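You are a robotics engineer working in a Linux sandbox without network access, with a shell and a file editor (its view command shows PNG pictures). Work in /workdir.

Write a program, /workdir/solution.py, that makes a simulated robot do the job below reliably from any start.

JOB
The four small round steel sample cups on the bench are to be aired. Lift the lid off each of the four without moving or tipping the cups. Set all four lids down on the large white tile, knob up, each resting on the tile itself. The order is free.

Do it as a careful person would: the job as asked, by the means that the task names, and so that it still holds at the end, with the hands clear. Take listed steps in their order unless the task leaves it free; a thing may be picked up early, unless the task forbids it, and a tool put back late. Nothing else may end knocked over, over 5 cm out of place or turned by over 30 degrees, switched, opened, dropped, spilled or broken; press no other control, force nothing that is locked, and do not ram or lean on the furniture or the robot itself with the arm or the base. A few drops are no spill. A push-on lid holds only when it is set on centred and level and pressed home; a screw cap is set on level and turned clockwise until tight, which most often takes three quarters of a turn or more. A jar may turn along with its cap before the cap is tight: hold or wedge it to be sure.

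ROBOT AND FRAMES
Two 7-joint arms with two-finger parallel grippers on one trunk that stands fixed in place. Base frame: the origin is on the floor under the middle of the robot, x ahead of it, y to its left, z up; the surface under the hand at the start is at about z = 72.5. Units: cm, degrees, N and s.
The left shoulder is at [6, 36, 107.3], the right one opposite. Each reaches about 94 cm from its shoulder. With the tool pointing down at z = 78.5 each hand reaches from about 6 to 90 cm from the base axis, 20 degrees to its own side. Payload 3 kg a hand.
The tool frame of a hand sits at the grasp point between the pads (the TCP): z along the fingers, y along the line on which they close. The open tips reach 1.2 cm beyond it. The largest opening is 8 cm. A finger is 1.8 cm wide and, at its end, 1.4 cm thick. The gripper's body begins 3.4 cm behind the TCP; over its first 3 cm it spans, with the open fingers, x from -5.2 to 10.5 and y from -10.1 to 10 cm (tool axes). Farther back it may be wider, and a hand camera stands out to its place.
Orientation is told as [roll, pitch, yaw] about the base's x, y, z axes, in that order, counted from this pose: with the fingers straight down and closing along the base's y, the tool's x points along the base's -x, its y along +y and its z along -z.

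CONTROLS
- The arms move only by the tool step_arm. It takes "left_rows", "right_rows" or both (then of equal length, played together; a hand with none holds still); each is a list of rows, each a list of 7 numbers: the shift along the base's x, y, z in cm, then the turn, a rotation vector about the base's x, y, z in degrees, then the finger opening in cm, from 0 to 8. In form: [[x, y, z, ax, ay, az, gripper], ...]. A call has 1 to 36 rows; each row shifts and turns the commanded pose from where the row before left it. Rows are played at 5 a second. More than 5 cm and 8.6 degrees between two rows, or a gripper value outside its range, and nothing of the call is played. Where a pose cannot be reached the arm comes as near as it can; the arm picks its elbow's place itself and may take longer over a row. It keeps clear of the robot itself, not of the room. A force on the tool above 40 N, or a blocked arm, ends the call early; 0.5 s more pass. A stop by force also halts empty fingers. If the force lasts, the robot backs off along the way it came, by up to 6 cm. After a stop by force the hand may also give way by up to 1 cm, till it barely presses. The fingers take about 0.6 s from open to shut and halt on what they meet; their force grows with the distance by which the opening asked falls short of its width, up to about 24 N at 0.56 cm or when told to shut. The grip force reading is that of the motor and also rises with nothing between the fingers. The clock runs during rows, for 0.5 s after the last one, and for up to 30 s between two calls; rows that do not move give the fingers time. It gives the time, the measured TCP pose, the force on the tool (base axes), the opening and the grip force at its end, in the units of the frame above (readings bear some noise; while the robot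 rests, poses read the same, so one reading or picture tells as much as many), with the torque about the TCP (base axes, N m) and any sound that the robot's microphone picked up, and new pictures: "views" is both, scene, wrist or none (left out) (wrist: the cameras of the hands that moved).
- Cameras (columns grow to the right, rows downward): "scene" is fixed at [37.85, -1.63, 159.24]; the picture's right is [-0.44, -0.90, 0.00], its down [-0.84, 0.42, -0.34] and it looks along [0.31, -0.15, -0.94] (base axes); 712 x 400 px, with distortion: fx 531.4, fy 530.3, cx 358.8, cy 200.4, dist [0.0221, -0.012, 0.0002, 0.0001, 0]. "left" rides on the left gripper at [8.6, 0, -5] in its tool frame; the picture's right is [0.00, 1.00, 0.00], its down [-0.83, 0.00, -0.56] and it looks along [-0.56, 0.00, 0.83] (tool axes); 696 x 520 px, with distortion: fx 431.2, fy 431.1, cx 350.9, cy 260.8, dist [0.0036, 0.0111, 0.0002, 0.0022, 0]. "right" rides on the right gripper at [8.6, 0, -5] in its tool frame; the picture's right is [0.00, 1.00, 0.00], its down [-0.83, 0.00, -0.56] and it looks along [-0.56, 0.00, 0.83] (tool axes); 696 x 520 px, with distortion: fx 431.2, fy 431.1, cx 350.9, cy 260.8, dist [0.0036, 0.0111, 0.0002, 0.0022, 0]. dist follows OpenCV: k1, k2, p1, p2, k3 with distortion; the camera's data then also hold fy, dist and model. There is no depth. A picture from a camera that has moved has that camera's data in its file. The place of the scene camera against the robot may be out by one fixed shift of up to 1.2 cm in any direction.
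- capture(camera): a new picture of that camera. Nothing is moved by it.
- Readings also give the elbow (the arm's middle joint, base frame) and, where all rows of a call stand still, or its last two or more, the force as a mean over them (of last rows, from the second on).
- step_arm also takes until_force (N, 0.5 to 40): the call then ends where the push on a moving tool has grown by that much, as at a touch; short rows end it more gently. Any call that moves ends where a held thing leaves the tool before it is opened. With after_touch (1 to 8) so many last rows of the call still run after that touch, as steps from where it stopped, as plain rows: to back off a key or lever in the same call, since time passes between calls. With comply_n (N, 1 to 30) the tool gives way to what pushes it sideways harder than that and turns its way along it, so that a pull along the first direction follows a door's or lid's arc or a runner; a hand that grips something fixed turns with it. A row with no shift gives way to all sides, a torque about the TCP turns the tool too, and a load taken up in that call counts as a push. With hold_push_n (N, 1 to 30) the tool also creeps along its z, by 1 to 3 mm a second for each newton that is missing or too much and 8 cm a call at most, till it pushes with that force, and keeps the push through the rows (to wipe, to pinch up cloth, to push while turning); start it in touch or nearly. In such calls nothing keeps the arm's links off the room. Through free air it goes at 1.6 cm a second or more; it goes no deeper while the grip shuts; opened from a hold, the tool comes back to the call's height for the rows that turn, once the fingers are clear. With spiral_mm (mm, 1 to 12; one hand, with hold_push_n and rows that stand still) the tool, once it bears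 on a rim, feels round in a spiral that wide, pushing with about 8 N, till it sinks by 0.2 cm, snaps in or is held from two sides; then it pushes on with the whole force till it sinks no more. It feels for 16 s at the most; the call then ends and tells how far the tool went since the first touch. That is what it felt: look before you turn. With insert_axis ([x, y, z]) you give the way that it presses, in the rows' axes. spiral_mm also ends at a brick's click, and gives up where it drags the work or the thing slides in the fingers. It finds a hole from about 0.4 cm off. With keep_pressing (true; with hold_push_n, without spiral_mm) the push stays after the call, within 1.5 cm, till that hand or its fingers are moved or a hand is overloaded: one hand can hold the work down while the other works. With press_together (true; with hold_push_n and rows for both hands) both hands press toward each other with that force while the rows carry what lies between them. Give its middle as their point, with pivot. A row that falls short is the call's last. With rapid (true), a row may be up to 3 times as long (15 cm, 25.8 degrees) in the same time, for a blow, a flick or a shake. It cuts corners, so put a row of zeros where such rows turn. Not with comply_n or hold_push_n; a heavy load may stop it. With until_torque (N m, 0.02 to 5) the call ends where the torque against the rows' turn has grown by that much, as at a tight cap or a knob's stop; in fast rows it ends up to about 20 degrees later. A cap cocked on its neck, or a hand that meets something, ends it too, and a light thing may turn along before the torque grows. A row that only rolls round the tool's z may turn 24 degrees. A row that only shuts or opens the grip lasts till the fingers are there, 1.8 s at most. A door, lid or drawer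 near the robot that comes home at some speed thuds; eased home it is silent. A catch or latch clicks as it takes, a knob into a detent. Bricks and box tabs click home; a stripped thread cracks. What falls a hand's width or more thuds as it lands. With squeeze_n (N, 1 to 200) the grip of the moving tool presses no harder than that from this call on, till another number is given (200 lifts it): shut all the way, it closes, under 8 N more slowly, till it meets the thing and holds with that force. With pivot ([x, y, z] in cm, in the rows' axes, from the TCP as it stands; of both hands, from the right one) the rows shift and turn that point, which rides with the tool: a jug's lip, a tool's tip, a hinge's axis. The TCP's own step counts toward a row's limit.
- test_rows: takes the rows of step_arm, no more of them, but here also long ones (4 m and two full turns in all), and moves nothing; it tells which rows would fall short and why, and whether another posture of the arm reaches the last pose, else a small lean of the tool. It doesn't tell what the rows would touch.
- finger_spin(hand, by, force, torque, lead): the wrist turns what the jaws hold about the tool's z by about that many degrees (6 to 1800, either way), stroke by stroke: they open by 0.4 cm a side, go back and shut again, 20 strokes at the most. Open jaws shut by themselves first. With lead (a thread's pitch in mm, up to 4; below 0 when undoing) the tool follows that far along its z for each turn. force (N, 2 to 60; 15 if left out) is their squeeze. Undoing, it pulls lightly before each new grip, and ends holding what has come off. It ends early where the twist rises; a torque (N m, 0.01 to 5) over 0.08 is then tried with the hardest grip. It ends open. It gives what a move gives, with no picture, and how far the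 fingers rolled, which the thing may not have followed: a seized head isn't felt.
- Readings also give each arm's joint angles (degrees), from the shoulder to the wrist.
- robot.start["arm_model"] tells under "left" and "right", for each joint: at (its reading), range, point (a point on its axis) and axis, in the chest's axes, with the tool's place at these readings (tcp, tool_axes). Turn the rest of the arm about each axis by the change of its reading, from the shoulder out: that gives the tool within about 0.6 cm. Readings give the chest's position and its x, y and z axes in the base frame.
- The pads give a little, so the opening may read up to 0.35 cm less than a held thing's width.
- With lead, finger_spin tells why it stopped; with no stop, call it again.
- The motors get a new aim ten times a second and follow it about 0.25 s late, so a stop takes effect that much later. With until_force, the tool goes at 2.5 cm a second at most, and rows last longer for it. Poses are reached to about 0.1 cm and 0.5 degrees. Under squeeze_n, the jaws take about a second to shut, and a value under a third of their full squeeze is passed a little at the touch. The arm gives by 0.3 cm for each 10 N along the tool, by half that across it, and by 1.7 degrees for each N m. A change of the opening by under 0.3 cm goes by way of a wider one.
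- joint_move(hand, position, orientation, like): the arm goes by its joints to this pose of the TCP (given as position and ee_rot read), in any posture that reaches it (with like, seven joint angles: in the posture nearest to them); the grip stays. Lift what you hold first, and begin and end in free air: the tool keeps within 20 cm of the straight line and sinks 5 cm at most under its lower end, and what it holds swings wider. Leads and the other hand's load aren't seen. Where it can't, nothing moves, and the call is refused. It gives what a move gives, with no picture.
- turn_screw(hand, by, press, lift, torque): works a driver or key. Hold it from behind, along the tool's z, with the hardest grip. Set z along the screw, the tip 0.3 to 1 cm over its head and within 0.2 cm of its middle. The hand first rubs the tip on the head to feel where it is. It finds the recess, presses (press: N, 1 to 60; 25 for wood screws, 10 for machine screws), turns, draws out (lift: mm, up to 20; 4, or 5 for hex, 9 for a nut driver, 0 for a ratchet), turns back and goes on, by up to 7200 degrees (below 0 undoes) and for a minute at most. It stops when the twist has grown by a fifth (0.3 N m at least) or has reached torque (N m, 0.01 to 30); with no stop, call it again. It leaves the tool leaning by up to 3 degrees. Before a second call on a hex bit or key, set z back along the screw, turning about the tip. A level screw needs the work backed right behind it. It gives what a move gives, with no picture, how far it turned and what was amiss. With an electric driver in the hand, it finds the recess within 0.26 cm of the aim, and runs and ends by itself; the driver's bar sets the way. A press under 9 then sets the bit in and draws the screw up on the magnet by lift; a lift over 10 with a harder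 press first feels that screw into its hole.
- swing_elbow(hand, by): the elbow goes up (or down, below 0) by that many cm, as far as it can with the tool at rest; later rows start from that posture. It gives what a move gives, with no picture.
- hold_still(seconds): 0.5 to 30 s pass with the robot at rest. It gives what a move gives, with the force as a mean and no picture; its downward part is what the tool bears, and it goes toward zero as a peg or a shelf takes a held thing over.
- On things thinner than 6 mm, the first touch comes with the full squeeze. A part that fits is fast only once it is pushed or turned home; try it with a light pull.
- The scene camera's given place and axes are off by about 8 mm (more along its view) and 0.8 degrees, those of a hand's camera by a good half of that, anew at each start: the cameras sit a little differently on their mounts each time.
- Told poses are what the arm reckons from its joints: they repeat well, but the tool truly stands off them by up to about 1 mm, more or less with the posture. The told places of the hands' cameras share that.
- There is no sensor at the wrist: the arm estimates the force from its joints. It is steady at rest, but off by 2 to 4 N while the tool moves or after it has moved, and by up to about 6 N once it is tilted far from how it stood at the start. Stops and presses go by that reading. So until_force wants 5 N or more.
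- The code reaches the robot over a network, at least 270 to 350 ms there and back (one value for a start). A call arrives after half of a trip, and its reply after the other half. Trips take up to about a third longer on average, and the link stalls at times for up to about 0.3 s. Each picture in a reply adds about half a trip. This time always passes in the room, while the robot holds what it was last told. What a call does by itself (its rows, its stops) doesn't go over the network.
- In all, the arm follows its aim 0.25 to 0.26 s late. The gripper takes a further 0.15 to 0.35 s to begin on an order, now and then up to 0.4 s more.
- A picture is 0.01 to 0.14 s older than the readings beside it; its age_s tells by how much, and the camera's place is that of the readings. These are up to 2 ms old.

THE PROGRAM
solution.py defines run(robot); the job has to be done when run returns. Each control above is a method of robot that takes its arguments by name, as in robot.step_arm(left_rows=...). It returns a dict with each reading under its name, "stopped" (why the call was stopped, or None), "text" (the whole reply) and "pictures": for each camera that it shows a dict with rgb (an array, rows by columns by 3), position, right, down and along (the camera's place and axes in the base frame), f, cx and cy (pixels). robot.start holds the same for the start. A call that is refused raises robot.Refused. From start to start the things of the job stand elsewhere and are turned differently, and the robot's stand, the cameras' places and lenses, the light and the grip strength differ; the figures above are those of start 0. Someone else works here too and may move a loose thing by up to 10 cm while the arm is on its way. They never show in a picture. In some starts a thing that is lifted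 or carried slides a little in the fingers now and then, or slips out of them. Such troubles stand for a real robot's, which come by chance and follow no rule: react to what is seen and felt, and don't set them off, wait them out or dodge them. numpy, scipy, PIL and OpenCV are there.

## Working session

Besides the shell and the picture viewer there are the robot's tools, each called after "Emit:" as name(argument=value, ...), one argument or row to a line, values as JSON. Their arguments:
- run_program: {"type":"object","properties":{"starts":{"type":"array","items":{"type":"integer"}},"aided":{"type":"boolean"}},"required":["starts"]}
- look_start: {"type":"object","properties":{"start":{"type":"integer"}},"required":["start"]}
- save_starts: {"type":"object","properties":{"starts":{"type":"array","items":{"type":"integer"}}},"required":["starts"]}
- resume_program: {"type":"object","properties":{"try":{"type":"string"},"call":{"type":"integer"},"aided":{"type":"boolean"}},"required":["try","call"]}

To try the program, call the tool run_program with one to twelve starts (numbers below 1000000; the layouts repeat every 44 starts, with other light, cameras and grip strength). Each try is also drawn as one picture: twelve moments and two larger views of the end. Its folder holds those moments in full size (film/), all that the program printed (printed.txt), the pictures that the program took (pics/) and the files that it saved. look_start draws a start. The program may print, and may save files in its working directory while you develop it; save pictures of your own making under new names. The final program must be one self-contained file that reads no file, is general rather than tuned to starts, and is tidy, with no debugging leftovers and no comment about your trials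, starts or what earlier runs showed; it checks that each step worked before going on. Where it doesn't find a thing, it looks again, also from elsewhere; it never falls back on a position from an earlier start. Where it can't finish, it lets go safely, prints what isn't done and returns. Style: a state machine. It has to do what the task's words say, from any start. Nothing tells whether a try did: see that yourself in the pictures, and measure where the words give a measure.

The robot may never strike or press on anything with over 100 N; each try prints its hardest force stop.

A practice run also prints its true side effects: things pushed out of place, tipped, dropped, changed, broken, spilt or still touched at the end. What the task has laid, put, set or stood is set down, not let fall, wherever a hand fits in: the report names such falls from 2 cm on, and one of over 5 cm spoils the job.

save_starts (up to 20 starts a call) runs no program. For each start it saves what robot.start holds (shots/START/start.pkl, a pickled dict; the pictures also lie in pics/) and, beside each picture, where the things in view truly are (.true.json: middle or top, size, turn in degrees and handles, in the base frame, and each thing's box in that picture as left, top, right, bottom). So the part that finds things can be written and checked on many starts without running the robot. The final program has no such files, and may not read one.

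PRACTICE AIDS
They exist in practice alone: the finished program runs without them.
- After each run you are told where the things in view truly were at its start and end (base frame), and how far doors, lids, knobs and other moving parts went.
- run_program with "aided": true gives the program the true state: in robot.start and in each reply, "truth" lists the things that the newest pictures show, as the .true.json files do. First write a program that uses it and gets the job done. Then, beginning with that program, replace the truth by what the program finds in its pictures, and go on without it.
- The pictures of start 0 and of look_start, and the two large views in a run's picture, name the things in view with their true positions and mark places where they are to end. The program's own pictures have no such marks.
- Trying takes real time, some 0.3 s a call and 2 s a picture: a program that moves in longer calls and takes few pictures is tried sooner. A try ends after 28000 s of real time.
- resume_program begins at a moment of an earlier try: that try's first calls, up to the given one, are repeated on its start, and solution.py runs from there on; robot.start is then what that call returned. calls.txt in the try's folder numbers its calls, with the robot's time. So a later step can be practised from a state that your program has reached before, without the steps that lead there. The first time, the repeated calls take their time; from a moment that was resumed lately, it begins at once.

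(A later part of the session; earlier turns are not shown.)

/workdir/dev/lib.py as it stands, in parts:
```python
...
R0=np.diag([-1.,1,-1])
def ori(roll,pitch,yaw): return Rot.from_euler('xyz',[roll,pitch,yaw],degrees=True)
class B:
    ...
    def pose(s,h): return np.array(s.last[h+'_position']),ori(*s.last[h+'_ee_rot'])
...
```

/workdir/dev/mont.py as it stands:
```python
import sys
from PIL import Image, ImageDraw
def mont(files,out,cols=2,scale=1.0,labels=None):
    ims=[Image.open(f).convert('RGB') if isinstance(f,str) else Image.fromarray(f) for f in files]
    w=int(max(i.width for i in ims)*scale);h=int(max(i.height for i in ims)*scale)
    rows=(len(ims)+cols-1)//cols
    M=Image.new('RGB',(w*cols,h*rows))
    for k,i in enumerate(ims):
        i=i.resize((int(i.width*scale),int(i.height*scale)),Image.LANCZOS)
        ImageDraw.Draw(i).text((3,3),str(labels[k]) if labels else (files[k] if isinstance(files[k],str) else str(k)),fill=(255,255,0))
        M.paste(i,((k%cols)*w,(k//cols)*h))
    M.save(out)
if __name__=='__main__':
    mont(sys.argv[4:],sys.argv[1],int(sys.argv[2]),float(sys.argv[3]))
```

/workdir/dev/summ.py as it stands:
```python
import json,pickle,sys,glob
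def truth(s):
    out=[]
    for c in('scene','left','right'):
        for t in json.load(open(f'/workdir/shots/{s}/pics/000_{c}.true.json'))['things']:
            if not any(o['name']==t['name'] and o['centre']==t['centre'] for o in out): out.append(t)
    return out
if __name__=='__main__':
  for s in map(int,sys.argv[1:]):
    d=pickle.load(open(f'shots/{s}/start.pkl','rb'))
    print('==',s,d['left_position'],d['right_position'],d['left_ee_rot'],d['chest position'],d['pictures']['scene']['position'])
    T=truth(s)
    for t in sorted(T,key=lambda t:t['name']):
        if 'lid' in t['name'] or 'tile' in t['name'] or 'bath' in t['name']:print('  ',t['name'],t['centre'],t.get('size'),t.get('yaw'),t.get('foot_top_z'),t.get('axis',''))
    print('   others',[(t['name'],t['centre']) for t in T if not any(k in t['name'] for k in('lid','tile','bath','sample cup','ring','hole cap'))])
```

View /workdir/dev/m1.png

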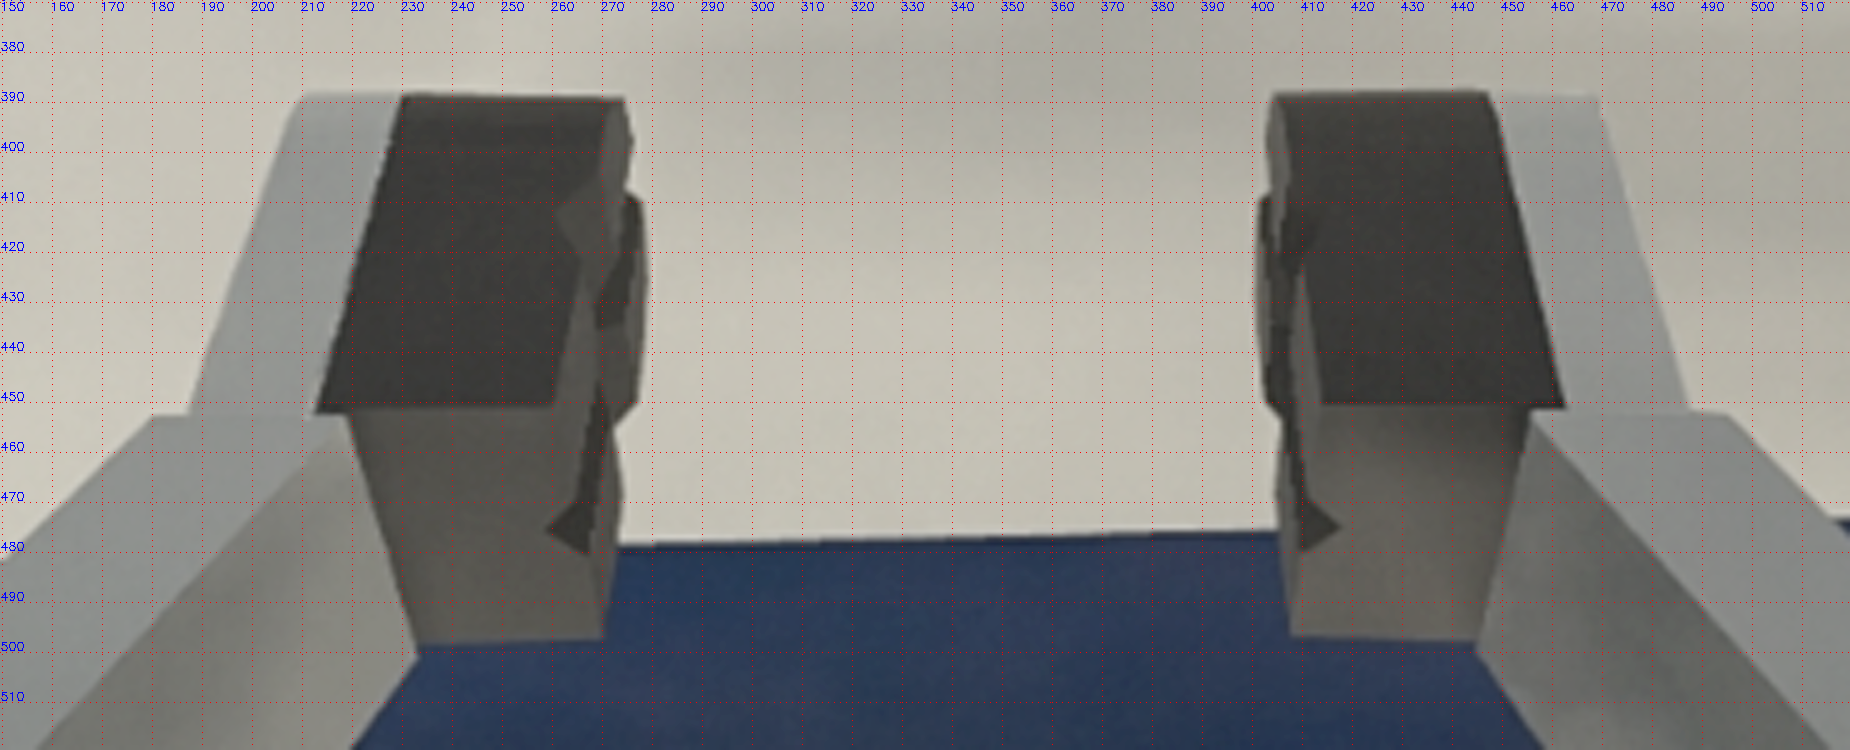

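```bash
cd /workdir; python - <<'E'
import sys,pickle,glob; sys.path.insert(0,'dev')
from lib import *
np.set_printoptions(precision=3,suppress=True)
for d in sorted(glob.glob('runs/006*'))[:6]:
    L=pickle.load(open(d+'/log.pkl','rb'))
    for h in('left','right'):
        M=[]
        for l in L:
            if l['cam']!=h: continue
            R=ori(*l['read'][h+'_ee_rot']).as_matrix()@R0;p=l['pic']
            M.append(np.r_[R.T@(p['position']-l['read'][h+'_position']),R.T@p['along'],(R.T@p['right'])[[0,2]]])
        if M: print(d,h,np.mean(M,0),np.std(M,0))
for h in('left','right'):
    M=[]
    for s in range(44):
        d=pickle.load(open(f'shots/{s}/start.pkl','rb'));R=ori(*d[h+'_ee_rot']).as_matrix()@R0;p=d['pictures'][h]
        M.append(np.r_[R.T@(p['position']-d[h+'_position']),R.T@p['along'],p['cx'],p['cy']])
    print(h,np.mean(M,0),np.std(M,0))
E
```

```text
runs/006_start1 right [ 8.553 -0.016 -4.938 -0.563 -0.001  0.826  0.     0.001] [0.022 0.02  0.024 0.001 0.001 0.001 0.001 0.002]
runs/006_start11 left [ 8.713  0.053 -5.056 -0.563  0.001  0.826  0.    -0.001] [0.014 0.021 0.044 0.001 0.001 0.001 0.001 0.001]
runs/006_start11 right [ 8.726 -0.026 -5.001 -0.563  0.     0.827  0.001 -0.   ] [0.018 0.025 0.033 0.001 0.001 0.001 0.001 0.001]
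runs/006_start15 left [ 8.659 -0.119 -5.083 -0.563 -0.001  0.827 -0.001  0.001] [0.018 0.017 0.035 0.001 0.001 0.001 0.001 0.001]
runs/006_start15 right [ 8.613 -0.086 -4.948 -0.562 -0.     0.827 -0.     0.   ] [0.029 0.026 0.032 0.001 0.001 0.    0.001 0.001]
runs/006_start17 left [ 8.56   0.072 -5.041 -0.564  0.002  0.826  0.002 -0.001] [0.019 0.025 0.023 0.001 0.001 0.001 0.001 0.002]
runs/006_start17 right [ 8.67   0.099 -4.987 -0.565  0.002  0.825  0.001 -0.001] [0.015 0.024 0.034 0.001 0.001 0.001 0.001 0.001]
runs/006_start22 right [ 8.716  0.094 -4.959 -0.563 -0.001  0.827 -0.001  0.001] [0.024 0.038 0.035 0.001 0.001 0.001 0.001 0.002]
runs/006_start28 right [ 8.726 -0.061 -4.989 -0.563 -0.001  0.827 -0.001 -0.   ] [0.03  0.025 0.033 0.001 0.002 0.001 0.001 0.002]
left [  8.624   0.017  -5.068  -0.562   0.      0.827 350.9   260.8  ] [0.078 0.079 0.019 0.001 0.001 0.001 0.    0.   ]
right [  8.629   0.011  -4.966  -0.562  -0.      0.827 350.9   260.8  ] [0.071 0.062 0.022 0.001 0.001 0.001 0.    0.   ]
```

```bash
cd /workdir; cat > dev/vis0.py <<'E'
import cv2
import numpy as np
from scipy.optimize import least_squares
from scipy.spatial.transform import Rotation
MOUNT_PLACE = np.array([8.63, 0.0, -5.02])
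MOUNT_AXES = np.array([[0.0, 1.0, 0.0], [-0.8268, 0.0, -0.5625], [-0.5625, 0.0, 0.8268]])
def unit(v): return v / np.linalg.norm(v, axis=-1, keepdims=True)
def sample(image, pixels):
    flat = pixels.reshape(-1, pixels.shape[-2], 2).astype(np.float32)
    values = cv2.remap(image, flat, None, cv2.INTER_LINEAR, borderMode=cv2.BORDER_REPLICATE)
    return values.reshape(pixels.shape[:-1] + image.shape[2:])
class View:
    def __init__(self, picture, correction=np.zeros(6)):
        self.picture=picture
        self.rgb = cv2.GaussianBlur(np.asarray(picture["rgb"], np.float32), (0, 0), 0.8)
        told = Rotation.from_matrix([picture["right"], picture["down"], picture["along"]]).as_matrix()
        self.told_axes=told; self.told_place=np.array(picture['position'],float)
        self.tool_axes = told.T @ MOUNT_AXES
        self.tcp = self.told_place - self.tool_axes @ MOUNT_PLACE
        self.focal = np.array([picture["f"], picture.get("fy", picture["f"])])
        self.middle = np.array([picture["cx"], picture["cy"]])
        self.dist = np.array(picture.get("dist", np.zeros(5)), float)
        self.correct(correction)
    def correct(self,c):
        self.place=self.told_place+c[:3]@self.told_axes
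        self.axes=Rotation.from_rotvec(c[3:]).as_matrix().T@self.told_axes
    def project(self, points):
        q = (np.asarray(points, float) - self.place) @ self.axes.T
        depth = np.maximum(q[..., 2], 1e-3)
        x, y = np.clip(q[..., 0] / depth, -1.5, 1.5), np.clip(q[..., 1] / depth, -1.5, 1.5)
        k1, k2, p1, p2, k3 = self.dist
        r = x * x + y * y
        gain = 1 + r * (k1 + r * (k2 + r * k3))
        bent = np.stack([x * gain + 2 * p1 * x * y + p2 * (r + 2 * x * x),
                         y * gain + 2 * p2 * x * y + p1 * (r + 2 * y * y)], -1)
        return bent * self.focal + self.middle
E
cat > dev/fing.py <<'E'
import sys,pickle,glob; sys.path.insert(0,'/workdir/dev')
from vis0 import *
np.set_printoptions(precision=3,suppress=True,linewidth=150)
L=pickle.load(open('/workdir/runs/004_start2/log.pkl','rb'))
v=View(L[3]['pic'])
# pairs of pixels (left finger, right finger), and x in the tool frame
P={'A0':((229,393),(448.5,393),.87),'A1':((212.5,452),(462.5,451),.87),'B0':((208,393),(470,393),.87),'B1':((187,452),(487.5,451),.87),
'C0':((232,388.3),(446,387.7),.85),'C1':((273,389),(405,388),.85),'D0':((219.5,453),(455.5,452.5),.87),'D1':((233,499),(445,498),-.87),
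'E0':((180,453),(495,452.5),.95),'E1':((150,481),(525,481),1.0),'F0':((235,498.7),(443,497.8),-.87),'F1':((269,497.5),(409,496.7),-.87),'G0':((233,501),(445,500),-.9),'G1':((220,519),(458,519),-.93)}
def res(p):
    v.correct(np.r_[p[:3],0,0,p[3]]);r=[]
    for (k,(a,b,x)),(dy,z) in zip(P.items(),p[4:].reshape(-1,2)):
        for s,px in((-1,a),(1,b)): r+=list(v.project(v.tcp+v.tool_axes@[x,s*(1.5+dy),z])-px)
    q=p[4:].reshape(-1,2)
    r+=[100*(q[5,0]-0.02),100*(q[5,1]-1.07),30*(q[6,1]-q[7,1])]
    return r
s=least_squares(res,np.r_[0,0,0,0,[.8,0]*len(P)]);print(s.x[:4],np.std(s.fun))
for k,q in zip(P,s.x[4:].reshape(-1,2)):print(k,P[k][2],q)
E
python dev/fing.py
```

```text
[ 0.29   0.068 -0.521  0.004] 0.24208248326397291
A0 0.87 [0.994 0.928]
A1 0.87 [ 0.996 -0.5  ]
B0 0.87 [1.476 0.929]
B1 0.87 [ 1.499 -0.498]
C0 0.85 [0.966 1.085]
C1 0.85 [0.02 1.07]
D0 0.87 [ 0.85  -0.528]
D1 -0.87 [ 0.848 -0.532]
E0 0.95 [ 1.604 -0.574]
E1 1.0 [ 1.968 -1.161]
F0 -0.87 [ 0.804 -0.527]
F1 -0.87 [ 0.055 -0.504]
G0 -0.9 [ 0.846 -0.56 ]
G1 -0.93 [ 1.052 -0.93 ]
```

```bash
cd /workdir; cat > dev/ba.py <<'E'
import sys,pickle,glob; sys.path.insert(0,'/workdir/dev')
from vis0 import *
from summ import truth
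np.set_printoptions(precision=3,suppress=True,linewidth=150)
def fmodel(m):
    a,b,tip,back,d,ey,ez=m
    return np.array([[[.88,a,.85],[.88,a,back+.1]],[[.88,b,.85],[.88,b,back+.1]],[[.85,.85,tip],[.85,.1,tip]],[[.7,d,back],[-.7,d,back]],[[-.88,.7,back],[-.88,.15,back]],[[.95,ey,-.65],[1.0,ez,-1.2]]])
M0=np.array([.97,1.45,1.07,-.53,.84,1.63,1.98])
def fpoints(m,w,n=8):
    E=fmodel(m);t=np.linspace(0,1,n)[None,:,None]
    P=(E[:,:1]*(1-t)+E[:,1:]*t).reshape(-1,3)+[0,w/2,0];T=np.repeat(unit(E[:,1]-E[:,0]),n,0)
    return np.r_[P,P*[1,-1,1]],np.r_[T,T*[1,-1,1]]
def normals(v,P,T):
    p=v.project(P);t=unit(v.project(P+.02*T)-p);return p,np.c_[t[:,1],-t[:,0]]
def edges(v,P,T,reach):
    p,n=normals(v,P,T);s=np.arange(-reach-1,reach+1.01,.25)
    pr=np.sqrt(sample(v.rgb,p[:,None]+n[:,None]*s[:,None])+20)
    g=np.linalg.norm(pr[:,8:]-pr[:,:-8],axis=2);k=g.argmax(1);st=g.max(1)
    q=p+n*s[4:-4][k][:,None];H,W=v.rgb.shape[:2]
    ok=(k>0)&(k<g.shape[1]-1)&(st>.8)&(q[:,0]>3)&(q[:,0]<W-4)&(q[:,1]>3)&(q[:,1]<H-4)
    return q,n,ok
def coarse(views):
    best=None
    g=np.arange(-1.2,1.21,.04);X,Y=np.meshgrid(g,g)
    pre=[]
    for v,w in views:
        P,T=fpoints(M0,w,5);P=v.tcp+P@v.tool_axes.T;T=T@v.tool_axes.T;v.correct(np.zeros(6));_,n=normals(v,P,T)
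        im=cv2.GaussianBlur(np.sqrt(v.rgb.mean(2)+20),(0,0),1.5);G=np.dstack([cv2.Sobel(im,-1,1,0),cv2.Sobel(im,-1,0,1)])/8
        pre.append((v,P,n,G))
    for z in np.arange(-1.4,1.41,.1):
        C=np.c_[X.ravel(),Y.ravel(),np.full(X.size,z)];sc=0
        for v,P,n,G in pre:
            gg=sample(G,v.project(P[None]-(C@v.told_axes)[:,None]))
            sc=sc+np.minimum(abs((gg*n).sum(-1)),.25).mean(1)
        k=sc.argmax()
        if best is None or sc[k]>best[0]:best=(sc[k],C[k])
    return best
def ring(c,r,a): return c+r*np.c_[np.cos(a),np.sin(a),0*a],np.c_[-np.sin(a),np.cos(a),0*a]
if __name__=='__main__':
  data=[]
  for d in sorted(glob.glob('/workdir/runs/00[56]*')):
    L=pickle.load(open(d+'/log.pkl','rb'));TR=truth(int(d.split('start')[1]))
    lids=np.array([t['centre'] for t in TR if 'cup lid' in t['name']]);tile=[t for t in TR if 'tile' in t['name']][0]
    for h in('left','right'):
        V=[(View(l['pic']),l['tag']) for l in L if l['cam']==h]
        if not V: continue
        s,c=coarse([(V[0][0],8),(V[1][0],3)]);c=np.r_[c,0,0,0];print(d,h,s,c)
        obs=[]
        for k,(v,tag) in enumerate(V):
            v.correct(c)
            if tag in('over','look'):
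                w=8 if tag=='over' else 3;P,T=fpoints(M0,w);q,n,ok=edges(v,v.tcp+P@v.tool_axes.T,T@v.tool_axes.T,6);obs.append((v,'f',w,q,n,ok))
            if tag in('look','near') or (k==0 and not any(x[0]==d for x in data) and L[1]['cam']==h):
                for l in (lids if tag=='over' else [lids[np.linalg.norm(lids-v.tcp,axis=1).argmin()]]):
                    a=np.arctan2(*(v.place-l)[1::-1])+np.linspace(-1.5,1.5,30)
                    P,T=ring(np.r_[l[:2],76.6],3.2,a);q,n,ok=edges(v,P,T,6);obs.append((v,'l',(l,a),q,n,ok))
            v.rgb=None
        data.append((d,h,c,obs))
  def res1(c,g,obs):
    r=[]
    for v,kind,x,q,n,ok in obs:
        v.correct(c)
        if kind=='f': P=v.tcp+fpoints(g[:7],x)[0]@v.tool_axes.T
        else: P=ring(np.r_[x[0][:2],g[7]]+c[6:9] if len(c)>6 else np.r_[x[0][:2],g[7]],g[8],x[1])[0]
        r.append(((v.project(P)-q)*n).sum(1)[ok])
    return np.concatenate(r)
  View.correct0=View.correct;View.correct=lambda s,c:s.correct0(c[:6])
  def one(c,g,obs): return np.r_[res1(c,g,obs),c[3:6]/.005*.3,c[6:9]/.06*.5]
  g=np.r_[M0,76.6,3.2];x=np.r_[g,np.concatenate([np.r_[D[2],0,0,0] for D in data])]
  from scipy.sparse import lil_matrix
  ns=[len(one(x[9+9*i:18+9*i],g,D[3])) for i,D in enumerate(data)];S=lil_matrix((sum(ns),len(x)));S[:,:9]=1;o=0
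  for i,n in enumerate(ns):S[o:o+n,9+9*i:18+9*i]=1;o+=n
  s=least_squares(lambda x:np.concatenate([one(x[9+9*i:18+9*i],x[:9],D[3]) for i,D in enumerate(data)]),x,jac_sparsity=S,loss='soft_l1',f_scale=.7,x_scale='jac',max_nfev=60,tr_options=dict(atol=1e-10,btol=1e-10,maxiter=3000))
  print(s.x[:9],np.median(abs(s.fun)));C=s.x[9:].reshape(-1,9)*[1,1,1,57.3,57.3,57.3,1,1,1];print(C);print(C.mean(0),C.std(0))
E
time python dev/ba.py
```

```text
/workdir/runs/005_start0 right 0.3670728068136301 [-0.08 -0.16  0.    0.    0.    0.  ]
/workdir/runs/006_start1 right 0.3334034073810068 [ 0.12 -0.08  0.5   0.    0.    0.  ]
/workdir/runs/006_start11 left 0.4416134928805754 [-0.48  0.   -1.    0.    0.    0.  ]
/workdir/runs/006_start11 right 0.283795036994568 [-0.28 -0.44  0.6   0.    0.    0.  ]
/workdir/runs/006_start15 left 0.2741536889431734 [-0.32 -0.4   0.8   0.    0.    0.  ]
/workdir/runs/006_start15 right 0.433616568096329 [ 0.2  -0.28 -0.4   0.    0.    0.  ]
/workdir/runs/006_start17 left 0.39466707734926626 [ 0.08 -0.2  -0.8   0.    0.    0.  ]
/workdir/runs/006_start17 right 0.4076272312974031 [-0.24  0.32  0.4   0.    0.    0.  ]
/workdir/runs/006_start22 right 0.44062367246358913 [-0.36  0.28  0.3   0.    0.    0.  ]
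/workdir/runs/006_start28 right 0.3296990728997881 [-0.08  0.04  0.7   0.    0.    0.  ]
/workdir/runs/006_start3 left 0.4548007293318151 [ 0.   -0.04 -0.2   0.    0.    0.  ]
/workdir/runs/006_start3 right 0.36126582272263796 [ 0.  -0.4 -0.1  0.   0.   0. ]
/workdir/runs/006_start34 left 0.4369862829589293 [-0.04  0.12  0.    0.    0.    0.  ]
/workdir/runs/006_start40 left 0.30041554500937945 [-0.16  0.16  0.8   0.    0.    0.  ]
/workdir/runs/006_start40 right 0.3351550351014244 [ 0.68 -0.08  0.1   0.    0.    0.  ]
/workdir/runs/006_start42 left 0.40284033745393666 [-0.04  0.2  -0.1   0.    0.    0.  ]
/workdir/runs/006_start42 right 0.4457029191514167 [-0.12 -0.08 -0.5   0.    0.    0.  ]
/workdir/runs/006_start5 left 0.3278353481725137 [ 0.2  -0.36 -0.1   0.    0.    0.  ]
/workdir/runs/006_start5 right 0.33640173181303956 [-0.24 -0.08  0.1   0.    0.    0.  ]
/workdir/runs/006_start7 right 0.37432276413322507 [-0.12 -0.04  0.1   0.    0.    0.  ]
[ 0.947  1.444  1.149 -0.414  0.831  1.683  2.001 76.569  3.252] 0.413601197731581
[[-0.075 -0.176  0.11  -0.021  0.093  0.331  0.107  0.059 -0.01 ]
 [ 0.143 -0.154  0.601 -0.028 -0.244 -0.122  0.25  -0.084 -0.012]
 [-0.389 -0.101 -0.891 -0.215 -0.541 -0.037  0.013 -0.001 -0.079]
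 [-0.251 -0.416  0.641  0.387 -0.023  0.136 -0.053  0.124  0.045]
 [-0.363 -0.4    0.867  0.289  0.138 -0.323 -0.067 -0.203  0.036]
 [ 0.129 -0.342 -0.273 -0.077  0.352  0.05   0.156 -0.18  -0.101]
 [ 0.049 -0.239 -0.634  0.037 -0.03  -0.307  0.127  0.05   0.058]
 [-0.247  0.214  0.511 -0.25  -0.08  -0.329  0.102  0.12  -0.063]
 [-0.371  0.238  0.45   0.019  0.079  0.007  0.015  0.036 -0.039]
 [-0.146 -0.051  0.818 -0.37   0.42   0.104 -0.055  0.024 -0.011]
 [-0.003 -0.085 -0.035 -0.226  0.042  0.123  0.134 -0.03  -0.121]
 [-0.09  -0.488 -0.043 -0.123  0.323 -0.237 -0.014 -0.172 -0.015]
 [-0.063  0.082  0.088  0.17  -0.074 -0.165  0.05   0.079  0.052]
 [-0.232  0.12   0.872  0.173  0.55  -0.038  0.02   0.059  0.049]
 [ 0.697 -0.125  0.27  -0.072  0.04   0.062  0.032  0.017  0.062]
 [-0.096  0.223 -0.083  0.487  0.247 -0.372  0.013  0.006  0.035]
 [-0.142 -0.159 -0.339 -0.204  0.041 -0.176 -0.054  0.028  0.   ]
 [ 0.19  -0.39   0.078 -0.092  0.243  0.281 -0.028  0.066  0.08 ]
 [-0.143 -0.1    0.225  0.002 -0.204  0.53  -0.024  0.034  0.02 ]
 [-0.189 -0.079  0.219  0.007  0.431  0.19   0.044  0.112 -0.048]]
[-0.08  -0.121  0.173 -0.005  0.09  -0.015  0.038  0.007 -0.003] [0.241 0.213 0.47  0.213 0.255 0.238 0.082 0.094 0.056]
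real	1m11.602s
user	0m55.693s
sys	0m13.443s
```

```bash
cd /workdir; cat > dev/part1.py <<'E'
"""Air the four sample cups: lift each lid by its knob and set it on the white tile.

The program is a state machine (class Job). Lengths are in cm, angles in degrees,
places in the base frame unless a name says otherwise.
"""
from dataclasses import dataclass
from itertools import combinations

import cv2
import numpy as np
from scipy.optimize import least_squares
from scipy.spatial.transform import Rotation

UP = np.array([0.0, 0.0, 1.0])

# The things of the job. A lid's place is the middle of its rim.
LID_COUNT = 4
BENCH_Z = 72.5
TILE_HALF = np.array([12.5, 6.5])
TILE_Z = BENCH_Z + 0.6
LID_RADIUS = 3.24
RIM_OVER_FOOT = 0.27
KNOB_OVER_RIM = 1.88
RIM_ON_CUP = BENCH_Z + 4.07
RIM_ON_TILE = TILE_Z + RIM_OVER_FOOT
RIM_ON_BENCH = BENCH_Z + RIM_OVER_FOOT

# A hand camera's nominal mount in the tool frame: place, and rows right, down, along.
MOUNT_PLACE = np.array([8.63, 0.0, -5.02])
MOUNT_AXES = np.array([[0.0, 1.0, 0.0], [-0.8268, 0.0, -0.5625], [-0.5625, 0.0, 0.8268]])
# Edges of a finger as its camera sees them, in tool axes with y counted from the pad's face.
FINGER_EDGES = np.array([[[0.88, 0.947, 0.85], [0.88, 0.947, -0.31]],
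                         [[0.88, 1.444, 0.85], [0.88, 1.444, -0.31]],
                         [[0.85, 0.85, 1.149], [0.85, 0.10, 1.149]],
                         [[0.70, 0.831, -0.414], [-0.70, 0.831, -0.414]],
                         [[-0.88, 0.70, -0.414], [-0.88, 0.15, -0.414]],
                         [[0.95, 1.683, -0.65], [1.00, 2.001, -1.20]]])


# ---------------------------------------------------------------- geometry

def unit(vectors):
    return vectors / np.maximum(np.linalg.norm(vectors, axis=-1, keepdims=True), 1e-9)


def bearing(angle):
    """The level unit vector(s) at this angle from the base's x."""
    angle = np.radians(angle)
    return np.stack([np.cos(angle), np.sin(angle), np.zeros_like(angle)], -1)


def angle_of(vector):
    return float(np.degrees(np.arctan2(vector[1], vector[0])))


def at_height(point, z):
    return np.array([point[0], point[1], z], float)


def apart(a, b):
    """Distance(s) as seen from above."""
    return np.linalg.norm(np.asarray(a)[..., :2] - np.asarray(b)[..., :2], axis=-1)


@dataclass
class Tile:
    centre: np.ndarray
    angle: float

    @property
    def axes(self):
        return bearing(np.array([self.angle, self.angle + 90.0]))

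    def to_base(self, spots):
        return self.centre + np.asarray(spots) @ self.axes

    def to_spot(self, points):
        return (np.asarray(points) - self.centre) @ self.axes.T

    def inset(self, point):
        """How far a point lies within the nearest edge; below zero if outside."""
        return float(np.min(TILE_HALF - np.abs(self.to_spot(point))))

    def outline(self):
        """Points along the top's edges, and the outward direction at each."""
        spots, outward = [], []
        for axis, sign in ((0, -1), (0, 1), (1, -1), (1, 1)):
            out, along = sign * np.eye(2)[axis], np.eye(2)[1 - axis]
            reach = TILE_HALF[1 - axis] - 0.5
            for s in np.arange(-reach, reach + 0.01, 0.4):
                spots.append(out * TILE_HALF + s * along)
                outward.append(out)
        return self.to_base(spots), np.array(outward) @ self.axes


# ---------------------------------------------------------------- seeing

def sample(image, pixels):
    grid = pixels.reshape(-1, pixels.shape[-2], 2).astype(np.float32)
    values = cv2.remap(image, grid, None, cv2.INTER_LINEAR, borderMode=cv2.BORDER_REPLICATE)
    return values.reshape(pixels.shape[:-1] + image.shape[2:])


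def slopes(image):
    return cv2.Sobel(image, -1, 1, 0) / 8, cv2.Sobel(image, -1, 0, 1) / 8


class View:
    """A picture with its camera. mount: the camera's shift and turn from its told pose."""

    def __init__(self, picture, mount=None):
        self.rgb = cv2.GaussianBlur(np.asarray(picture["rgb"], np.float32), (0, 0), 0.8)
        self.tone = np.sqrt(self.rgb + 20)
        self.told_place = np.array(picture["position"], float)
        self.told_axes = Rotation.from_matrix(
            [picture["right"], picture["down"], picture["along"]]).as_matrix()
        self.focal = np.array([picture["f"], picture.get("fy", picture["f"])])
        self.middle = np.array([picture["cx"], picture["cy"]])
        self.distortion = np.array(picture.get("dist", np.zeros(5)), float)
        self.set_mount(np.zeros(6) if mount is None else mount)

    def set_mount(self, mount):
        self.place = self.told_place + mount[:3] @ self.told_axes
        self.axes = Rotation.from_rotvec(mount[3:], degrees=True).as_matrix().T @ self.told_axes

    def tool_pose(self):
        """TCP and axes (as columns) of the hand that carries this camera."""
        axes = self.told_axes.T @ MOUNT_AXES
        return self.told_place - axes @ MOUNT_PLACE, axes

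    def project(self, points):
        local = (np.asarray(points, float) - self.place) @ self.axes.T
        x, y = (np.clip(local[..., i] / np.maximum(local[..., 2], 1e-3), -1.5, 1.5) for i in (0, 1))
        k1, k2, p1, p2, k3 = self.distortion
        r = x * x + y * y
        gain = 1 + r * (k1 + r * (k2 + r * k3))
        bent = np.stack([x * gain + 2 * p1 * x * y + p2 * (r + 2 * x * x),
                         y * gain + 2 * p2 * x * y + p1 * (r + 2 * y * y)], -1)
        return bent * self.focal + self.middle

    def holds(self, pixels):
        return np.all((pixels > 3) & (pixels < np.array(self.rgb.shape[1::-1]) - 4), axis=-1)

    def pixels_per_cm(self, points):
        return self.focal[0] / np.maximum((points - self.place) @ self.axes[2], 5.0)

    def across(self, points, tangents):
        """Pixels of points on edges, and the picture's direction across each edge."""
        pixels = self.project(points)
        along = unit(self.project(points + 0.02 * tangents) - pixels)
        return pixels, along[..., ::-1] * [1, -1]

    def from_above(self, centre, half, cell):
        """The level square round centre: its points, their tone, and which are in the picture."""
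        steps = np.arange(-half, half, cell)
        x, y = np.meshgrid(steps, steps)
        points = centre + np.dstack([x, y, np.zeros_like(x)])
        pixels = self.project(points)
        return points, sample(self.tone, pixels), self.holds(pixels)

    def edges_near(self, points, tangents, reach, rising=False):
        """The sharpest step within reach (cm) of each edge point: pixels, directions, found.

        With rising, only steps that get whiter toward the tangent's left count."""
        pixels, normals = self.across(points, tangents)
        limit = np.maximum(reach * self.pixels_per_cm(points), 2.0)
        offsets = np.arange(-np.ceil(limit.max()) - 1.5, np.ceil(limit.max()) + 1.6, 0.25)
        profiles = sample(self.tone, pixels[:, None] + normals[:, None] * offsets[:, None])
        change, offsets = profiles[:, 8:] - profiles[:, :-8], offsets[4:-4]
        steps = change[..., 0] if rising else np.linalg.norm(change, axis=2)
        crest = (steps >= np.roll(steps, 1, 1)) & (steps >= np.roll(steps, -1, 1))
        steps = np.where(crest & (np.abs(offsets) <= limit[:, None]), steps, 0)
        hits = pixels + normals * offsets[steps.argmax(1), None]
        return hits, normals, (steps.max(1) > 0.7) & self.holds(hits) & self.holds(pixels)


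def fit_edges(view, model, start, reaches, prior, rising=False):
    """Fit the values of model(values) -> (points, tangents, weights) to the picture's edges.

    Gives the values, and for each model point whether an edge bears it out."""
    values = np.array(start, float)
    for reach in reaches:
        points, tangents, weights = model(values)
        hits, normals, found = view.edges_near(points, tangents, reach, rising)

        def misses(trial):
            return np.sum((view.project(model(trial)[0]) - hits) * normals, 1) * weights

        def softened(trial):
            miss = misses(trial)[found]
            return np.r_[np.sign(miss) * np.sqrt(np.log1p(miss ** 2)), prior(trial)]

        values = least_squares(softened, values, max_nfev=30).x
    return values, found & (np.abs(misses(values)) < 1.6)


def finger_outline(view, opening, count):
    share = np.linspace(0, 1, count)[None, :, None]
    points = (FINGER_EDGES[:, :1] * (1 - share) + FINGER_EDGES[:, 1:] * share).reshape(-1, 3)
    points[:, 1] += opening / 2
    tangents = np.repeat(unit(FINGER_EDGES[:, 1] - FINGER_EDGES[:, 0]), count, 0)
    tcp, axes = view.tool_pose()
    mirror = np.array([1, -1, 1])
    return tcp + np.r_[points, points * mirror] @ axes.T, np.r_[tangents, tangents * mirror] @ axes.T


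def measure_mount(picture, opening):
    """How a hand camera truly sits, from where it sees its own fingers; None if unsure."""
    view = View(picture)
    points, tangents = finger_outline(view, opening, 4)
    normals = view.across(points, tangents)[1]
    gradient = np.dstack(slopes(cv2.GaussianBlur(view.tone.mean(2), (0, 0), 1.5)))
    x, y = np.meshgrid(*[np.arange(-1.2, 1.21, 0.05)] * 2)
    best = []
    for depth in np.arange(-1.7, 1.71, 0.1):
        shifts = np.c_[x.ravel(), y.ravel(), np.full(x.size, depth)]
        seen = sample(gradient, view.project(points - (shifts @ view.told_axes)[:, None]))
        scores = np.minimum(np.abs(np.sum(seen * normals, 2)), 0.25).mean(1)
        best.append((scores.max(), shifts[scores.argmax()]))
    points, tangents = finger_outline(view, opening, 10)

    def model(mount):
        view.set_mount(mount)
        return points, tangents, 1.0

    start = np.r_[max(best, key=lambda entry: entry[0])[1], 0, 0, 0]
    mount, borne = fit_edges(view, model, start, (0.1, 0.06), lambda m: m[3:] * [20, 10, 2])
    return mount if borne.mean() > 0.5 else None


def fit_tile(view, guess, reaches=(0.6, 0.3)):
    """The tile near a guess, and the shares of its edge points that are in view and borne out."""
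    points, outward = guess.outline()
    # Where the camera sees the tile's flank, the step may be at the flank's top or foot.
    flank = np.sum((view.place - points) * outward, 1) > 0
    weights = np.where(flank, 3.0 / view.pixels_per_cm(points), 1.0)

    def model(values):
        edge, out = Tile(at_height(values, TILE_Z), values[2]).outline()
        return edge - 0.3 * flank[:, None] * UP, np.cross(UP, out), weights

    start = np.r_[guess.centre[:2], guess.angle]
    values, borne = fit_edges(view, model, start, reaches, lambda v: v - start, rising=True)
    return Tile(at_height(values, TILE_Z), values[2]), view.holds(view.project(points)).mean(), borne.mean()


def find_tile(view, around, half):
    """Search for a white oblong of the tile's size on a darker ground."""
    cell = 0.4
    points, tone, seen = view.from_above(at_height(around, TILE_Z), half, cell)
    gx, gy = slopes(cv2.GaussianBlur(tone.min(2), (0, 0), 0.8))
    gain = (seen / np.maximum(np.hypot(gx, gy), 0.7)).astype(np.float32)
    size = int(np.linalg.norm(TILE_HALF) / cell) + 1
    best = []
    for angle in np.arange(0.0, 180.0, 3.0):
        edge, outward = Tile(np.zeros(3), angle).outline()
        columns, rows = np.round(edge[:, :2] / cell).astype(int).T + size
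        kernel = np.zeros((2 * size + 1, 2 * size + 1, 2), np.float32)
        np.add.at(kernel, (rows, columns), -outward[:, :2] / len(edge))
        scores = sum(cv2.filter2D(g * gain, -1, kernel[..., i].copy(), borderType=cv2.BORDER_CONSTANT)
                     for i, g in enumerate((gx, gy)))
        best.append((scores.max(), Tile(points.reshape(-1, 3)[scores.argmax()], angle)))
    score, tile = max(best, key=lambda entry: entry[0])
    return score, fit_tile(view, tile)


def rim_candidates(view, centre, half, cell):
    """Level circles of a lid's size at centre's height, as (score, middle); a full one scores 1."""
    points, tone, seen = view.from_above(centre, half, cell)
    gx, gy = slopes(cv2.GaussianBlur(tone, (0, 0), 0.6))
    strength = np.sum(gx * gx + gy * gy, 2)
    gain = (seen / (strength + 0.3 ** 2)).astype(np.float32)
    size = int(LID_RADIUS / cell) + 3
    x, y = np.meshgrid(*[np.arange(-size, size + 1)] * 2)
    ring = np.exp(-0.5 * ((np.hypot(x, y) - LID_RADIUS / cell) / 0.6) ** 2)
    ring, twice = ring / ring.sum(), 2 * np.arctan2(y, x)
    scores = sum(cv2.filter2D(field * gain, -1, ring * wave, borderType=cv2.BORDER_CONSTANT)
                 for field, wave in ((np.sum(gx * gx - gy * gy, 2), np.cos(twice)),
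                                     (np.sum(2 * gx * gy, 2), np.sin(twice))))
    peaks = (scores >= cv2.dilate(scores, np.ones((size, size), np.uint8))) & (scores > 0.2)
    return list(zip(scores[peaks], points[peaks]))


def knob_glint(view, rim):
    """Fine contrast where a lid's knob would show; the inside of an open cup has little."""
    knob = rim + KNOB_OVER_RIM * UP
    x, y = np.meshgrid(*[np.arange(-1.5, 1.51, 0.06)] * 2)
    pixels = view.project(knob) + np.dstack([x, y]) * view.pixels_per_cm(knob)
    patch = np.log(sample(view.rgb, pixels).mean(2) + 20)
    detail = cv2.GaussianBlur(patch, (0, 0), 1.0) - cv2.GaussianBlur(patch, (0, 0), 3.0)
    return float(np.abs(detail[np.hypot(x, y) < 0.55]).mean())


def fit_rim(view, guess, height_slack):
    """A level lid's rim near a guess, and the share of the rim's near half that is borne out."""
    turn = np.arange(-180.0, 180.0, 4.0)
    outward = bearing(angle_of(view.place - guess) + turn)
    slant = np.degrees(np.arctan2(apart(view.place, guess), view.place[2] - guess[2]))
    shown = np.abs(turn) <= (180 if slant < 45 else 110)
    outward, turn = outward[shown], turn[shown]
    rim, borne = fit_edges(view, lambda c: (c + LID_RADIUS * outward, np.cross(UP, outward), 1.0), guess,
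                           (0.18, 0.1), lambda c: (c - guess) / [1.0, 1.0, height_slack])
    return rim, borne[np.abs(turn) <= 90].mean()
E
cat > dev/t1.py <<'E'
import sys,pickle,glob,time; sys.path.insert(0,'/workdir/dev')
import part1; from part1 import *
np.set_printoptions(precision=2,suppress=True,linewidth=150)
fe=part1.fit_edges;B=[]
def spy(*a,**k):
    r=fe(*a,**k);B.append(r[1].mean());return r
part1.fit_edges=spy
MM={}
for d in sorted(glob.glob('/workdir/runs/00[56]*')):
    L=pickle.load(open(d+'/log.pkl','rb'));S=pickle.load(open(f"/workdir/shots/{d.split('start')[1]}/start.pkl",'rb'))
    for h in('left','right'):
        P=[(l['pic'],8 if l['tag']=='over' else 3) for l in L if l['cam']==h and l['tag'] in('over','look')]
        if not P: continue
        P=[(S['pictures'][h],8)]+P;B.clear();t=time.time()
        M=[measure_mount(*p) for p in P];t=(time.time()-t)/len(P)
        M=np.array([m for m in M if m is not None])
        # spread of the TCP in camera coordinates
        q=np.array([Rotation.from_rotvec(m[3:],degrees=True).as_matrix().T@(MOUNT_AXES@(-MOUNT_PLACE)-m[:3]) for m in M])
        MM[d,h]=np.median(M,0)
        print(d[-8:],h,MM[d,h],'maxdev',abs(q-np.median(q,0)).max(0),np.array(B),round(t,2))
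pickle.dump(MM,open('/workdir/dev/mounts.pkl','wb'))
E
python dev/t1.py
```

```text
5_start0 right [-0.06 -0.17  0.11 -0.01  0.02  0.36] maxdev [0.   0.03 0.08] [0.61 0.72 0.81 0.68 0.39 0.68 0.72] 0.82
6_start1 right [ 0.1  -0.15  0.6  -0.    0.   -0.24] maxdev [0.01 0.01 0.01] [0.62 0.6  0.68 0.62 0.47 0.62 0.62] 0.85
_start11 left [-0.51 -0.06 -0.9  -0.03 -0.02 -0.19] maxdev [0.01 0.01 0.03] [0.95 0.96 0.85 0.95] 0.81
numpy/_core/fromnumeric.py:3860: RuntimeWarning: Mean of empty slice.
  return _methods._mean(a, axis=axis, dtype=dtype,
numpy/_core/_methods.py:144: RuntimeWarning: invalid value encountered in scalar divide
  ret = ret.dtype.type(ret / rcount)
Traceback (most recent call last):
  File "/workdir/dev/t1.py", line 20, in <module>
    print(d[-8:],h,MM[d,h],'maxdev',abs(q-np.median(q,0)).max(0),np.array(B),round(t,2))
                                    ~~~~~~~~~~~~~~~~~~~~~~~~~^^^
ValueError: zero-size array to reduction operation maximum which has no identity
```

```bash
cd /workdir; cat > dev/t2.py <<'E'
import sys,pickle,glob,time; sys.path.insert(0,'/workdir/dev')
import part1; from part1 import *
from mont import mont
fe=part1.fit_edges;B=[]
def spy(*a,**k):
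    r=fe(*a,**k);B.append(r);return r
part1.fit_edges=spy
ims=[]
for d,h,ks in(('runs/006_start11','right',[0,1,2]),('runs/005_start0','right',[0,3,4])):
    L=pickle.load(open(d+'/log.pkl','rb'))
    P=[(l['pic'],8 if l['tag']=='over' else 3) for l in L if l['cam']==h and l['tag'] in('over','look')]
    for k in ks:
        measure_mount(*P[k]);m,b=B[-1];v=View(P[k][0],m);px=v.project(finger_outline(v,P[k][1],10)[0])
        im=cv2.resize(P[k][0]['rgb'],None,fx=2,fy=2)
        for p,o in zip(px,b):cv2.circle(im,tuple((p*2+1).astype(int)),1,(0,255,0) if o else (255,0,0),-1)
        ims.append(im[780:]);print(m,b.mean())
mont(ims,'dev/m1.png',1,1)
E
python dev/t2.py
```

```text
[-0.21346668 -0.44735675  0.6296417   0.00251251  0.03639174  0.49311906] 0.5
[-2.53144187e-01 -5.08718137e-01  5.93785898e-01  4.93589506e-04
  1.89239126e-02  2.79552626e-01] 0.49166666666666664
[-2.47392223e-01 -4.63340568e-01  7.09086566e-01  2.14297909e-05
  2.41602666e-03  3.10400303e-01] 0.39166666666666666
[-0.06554432 -0.17106358  0.11871898 -0.00492052  0.03782481  0.35905159] 0.7166666666666667
[ 4.14418371e-01 -7.02975515e-01 -1.39074935e+00  9.55207244e-04
 -2.77632391e-03  3.38156570e-02] 0.39166666666666666
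[-0.06150308 -0.16150421  0.15240391  0.00433063  0.00044408  0.29413311] 0.675
```

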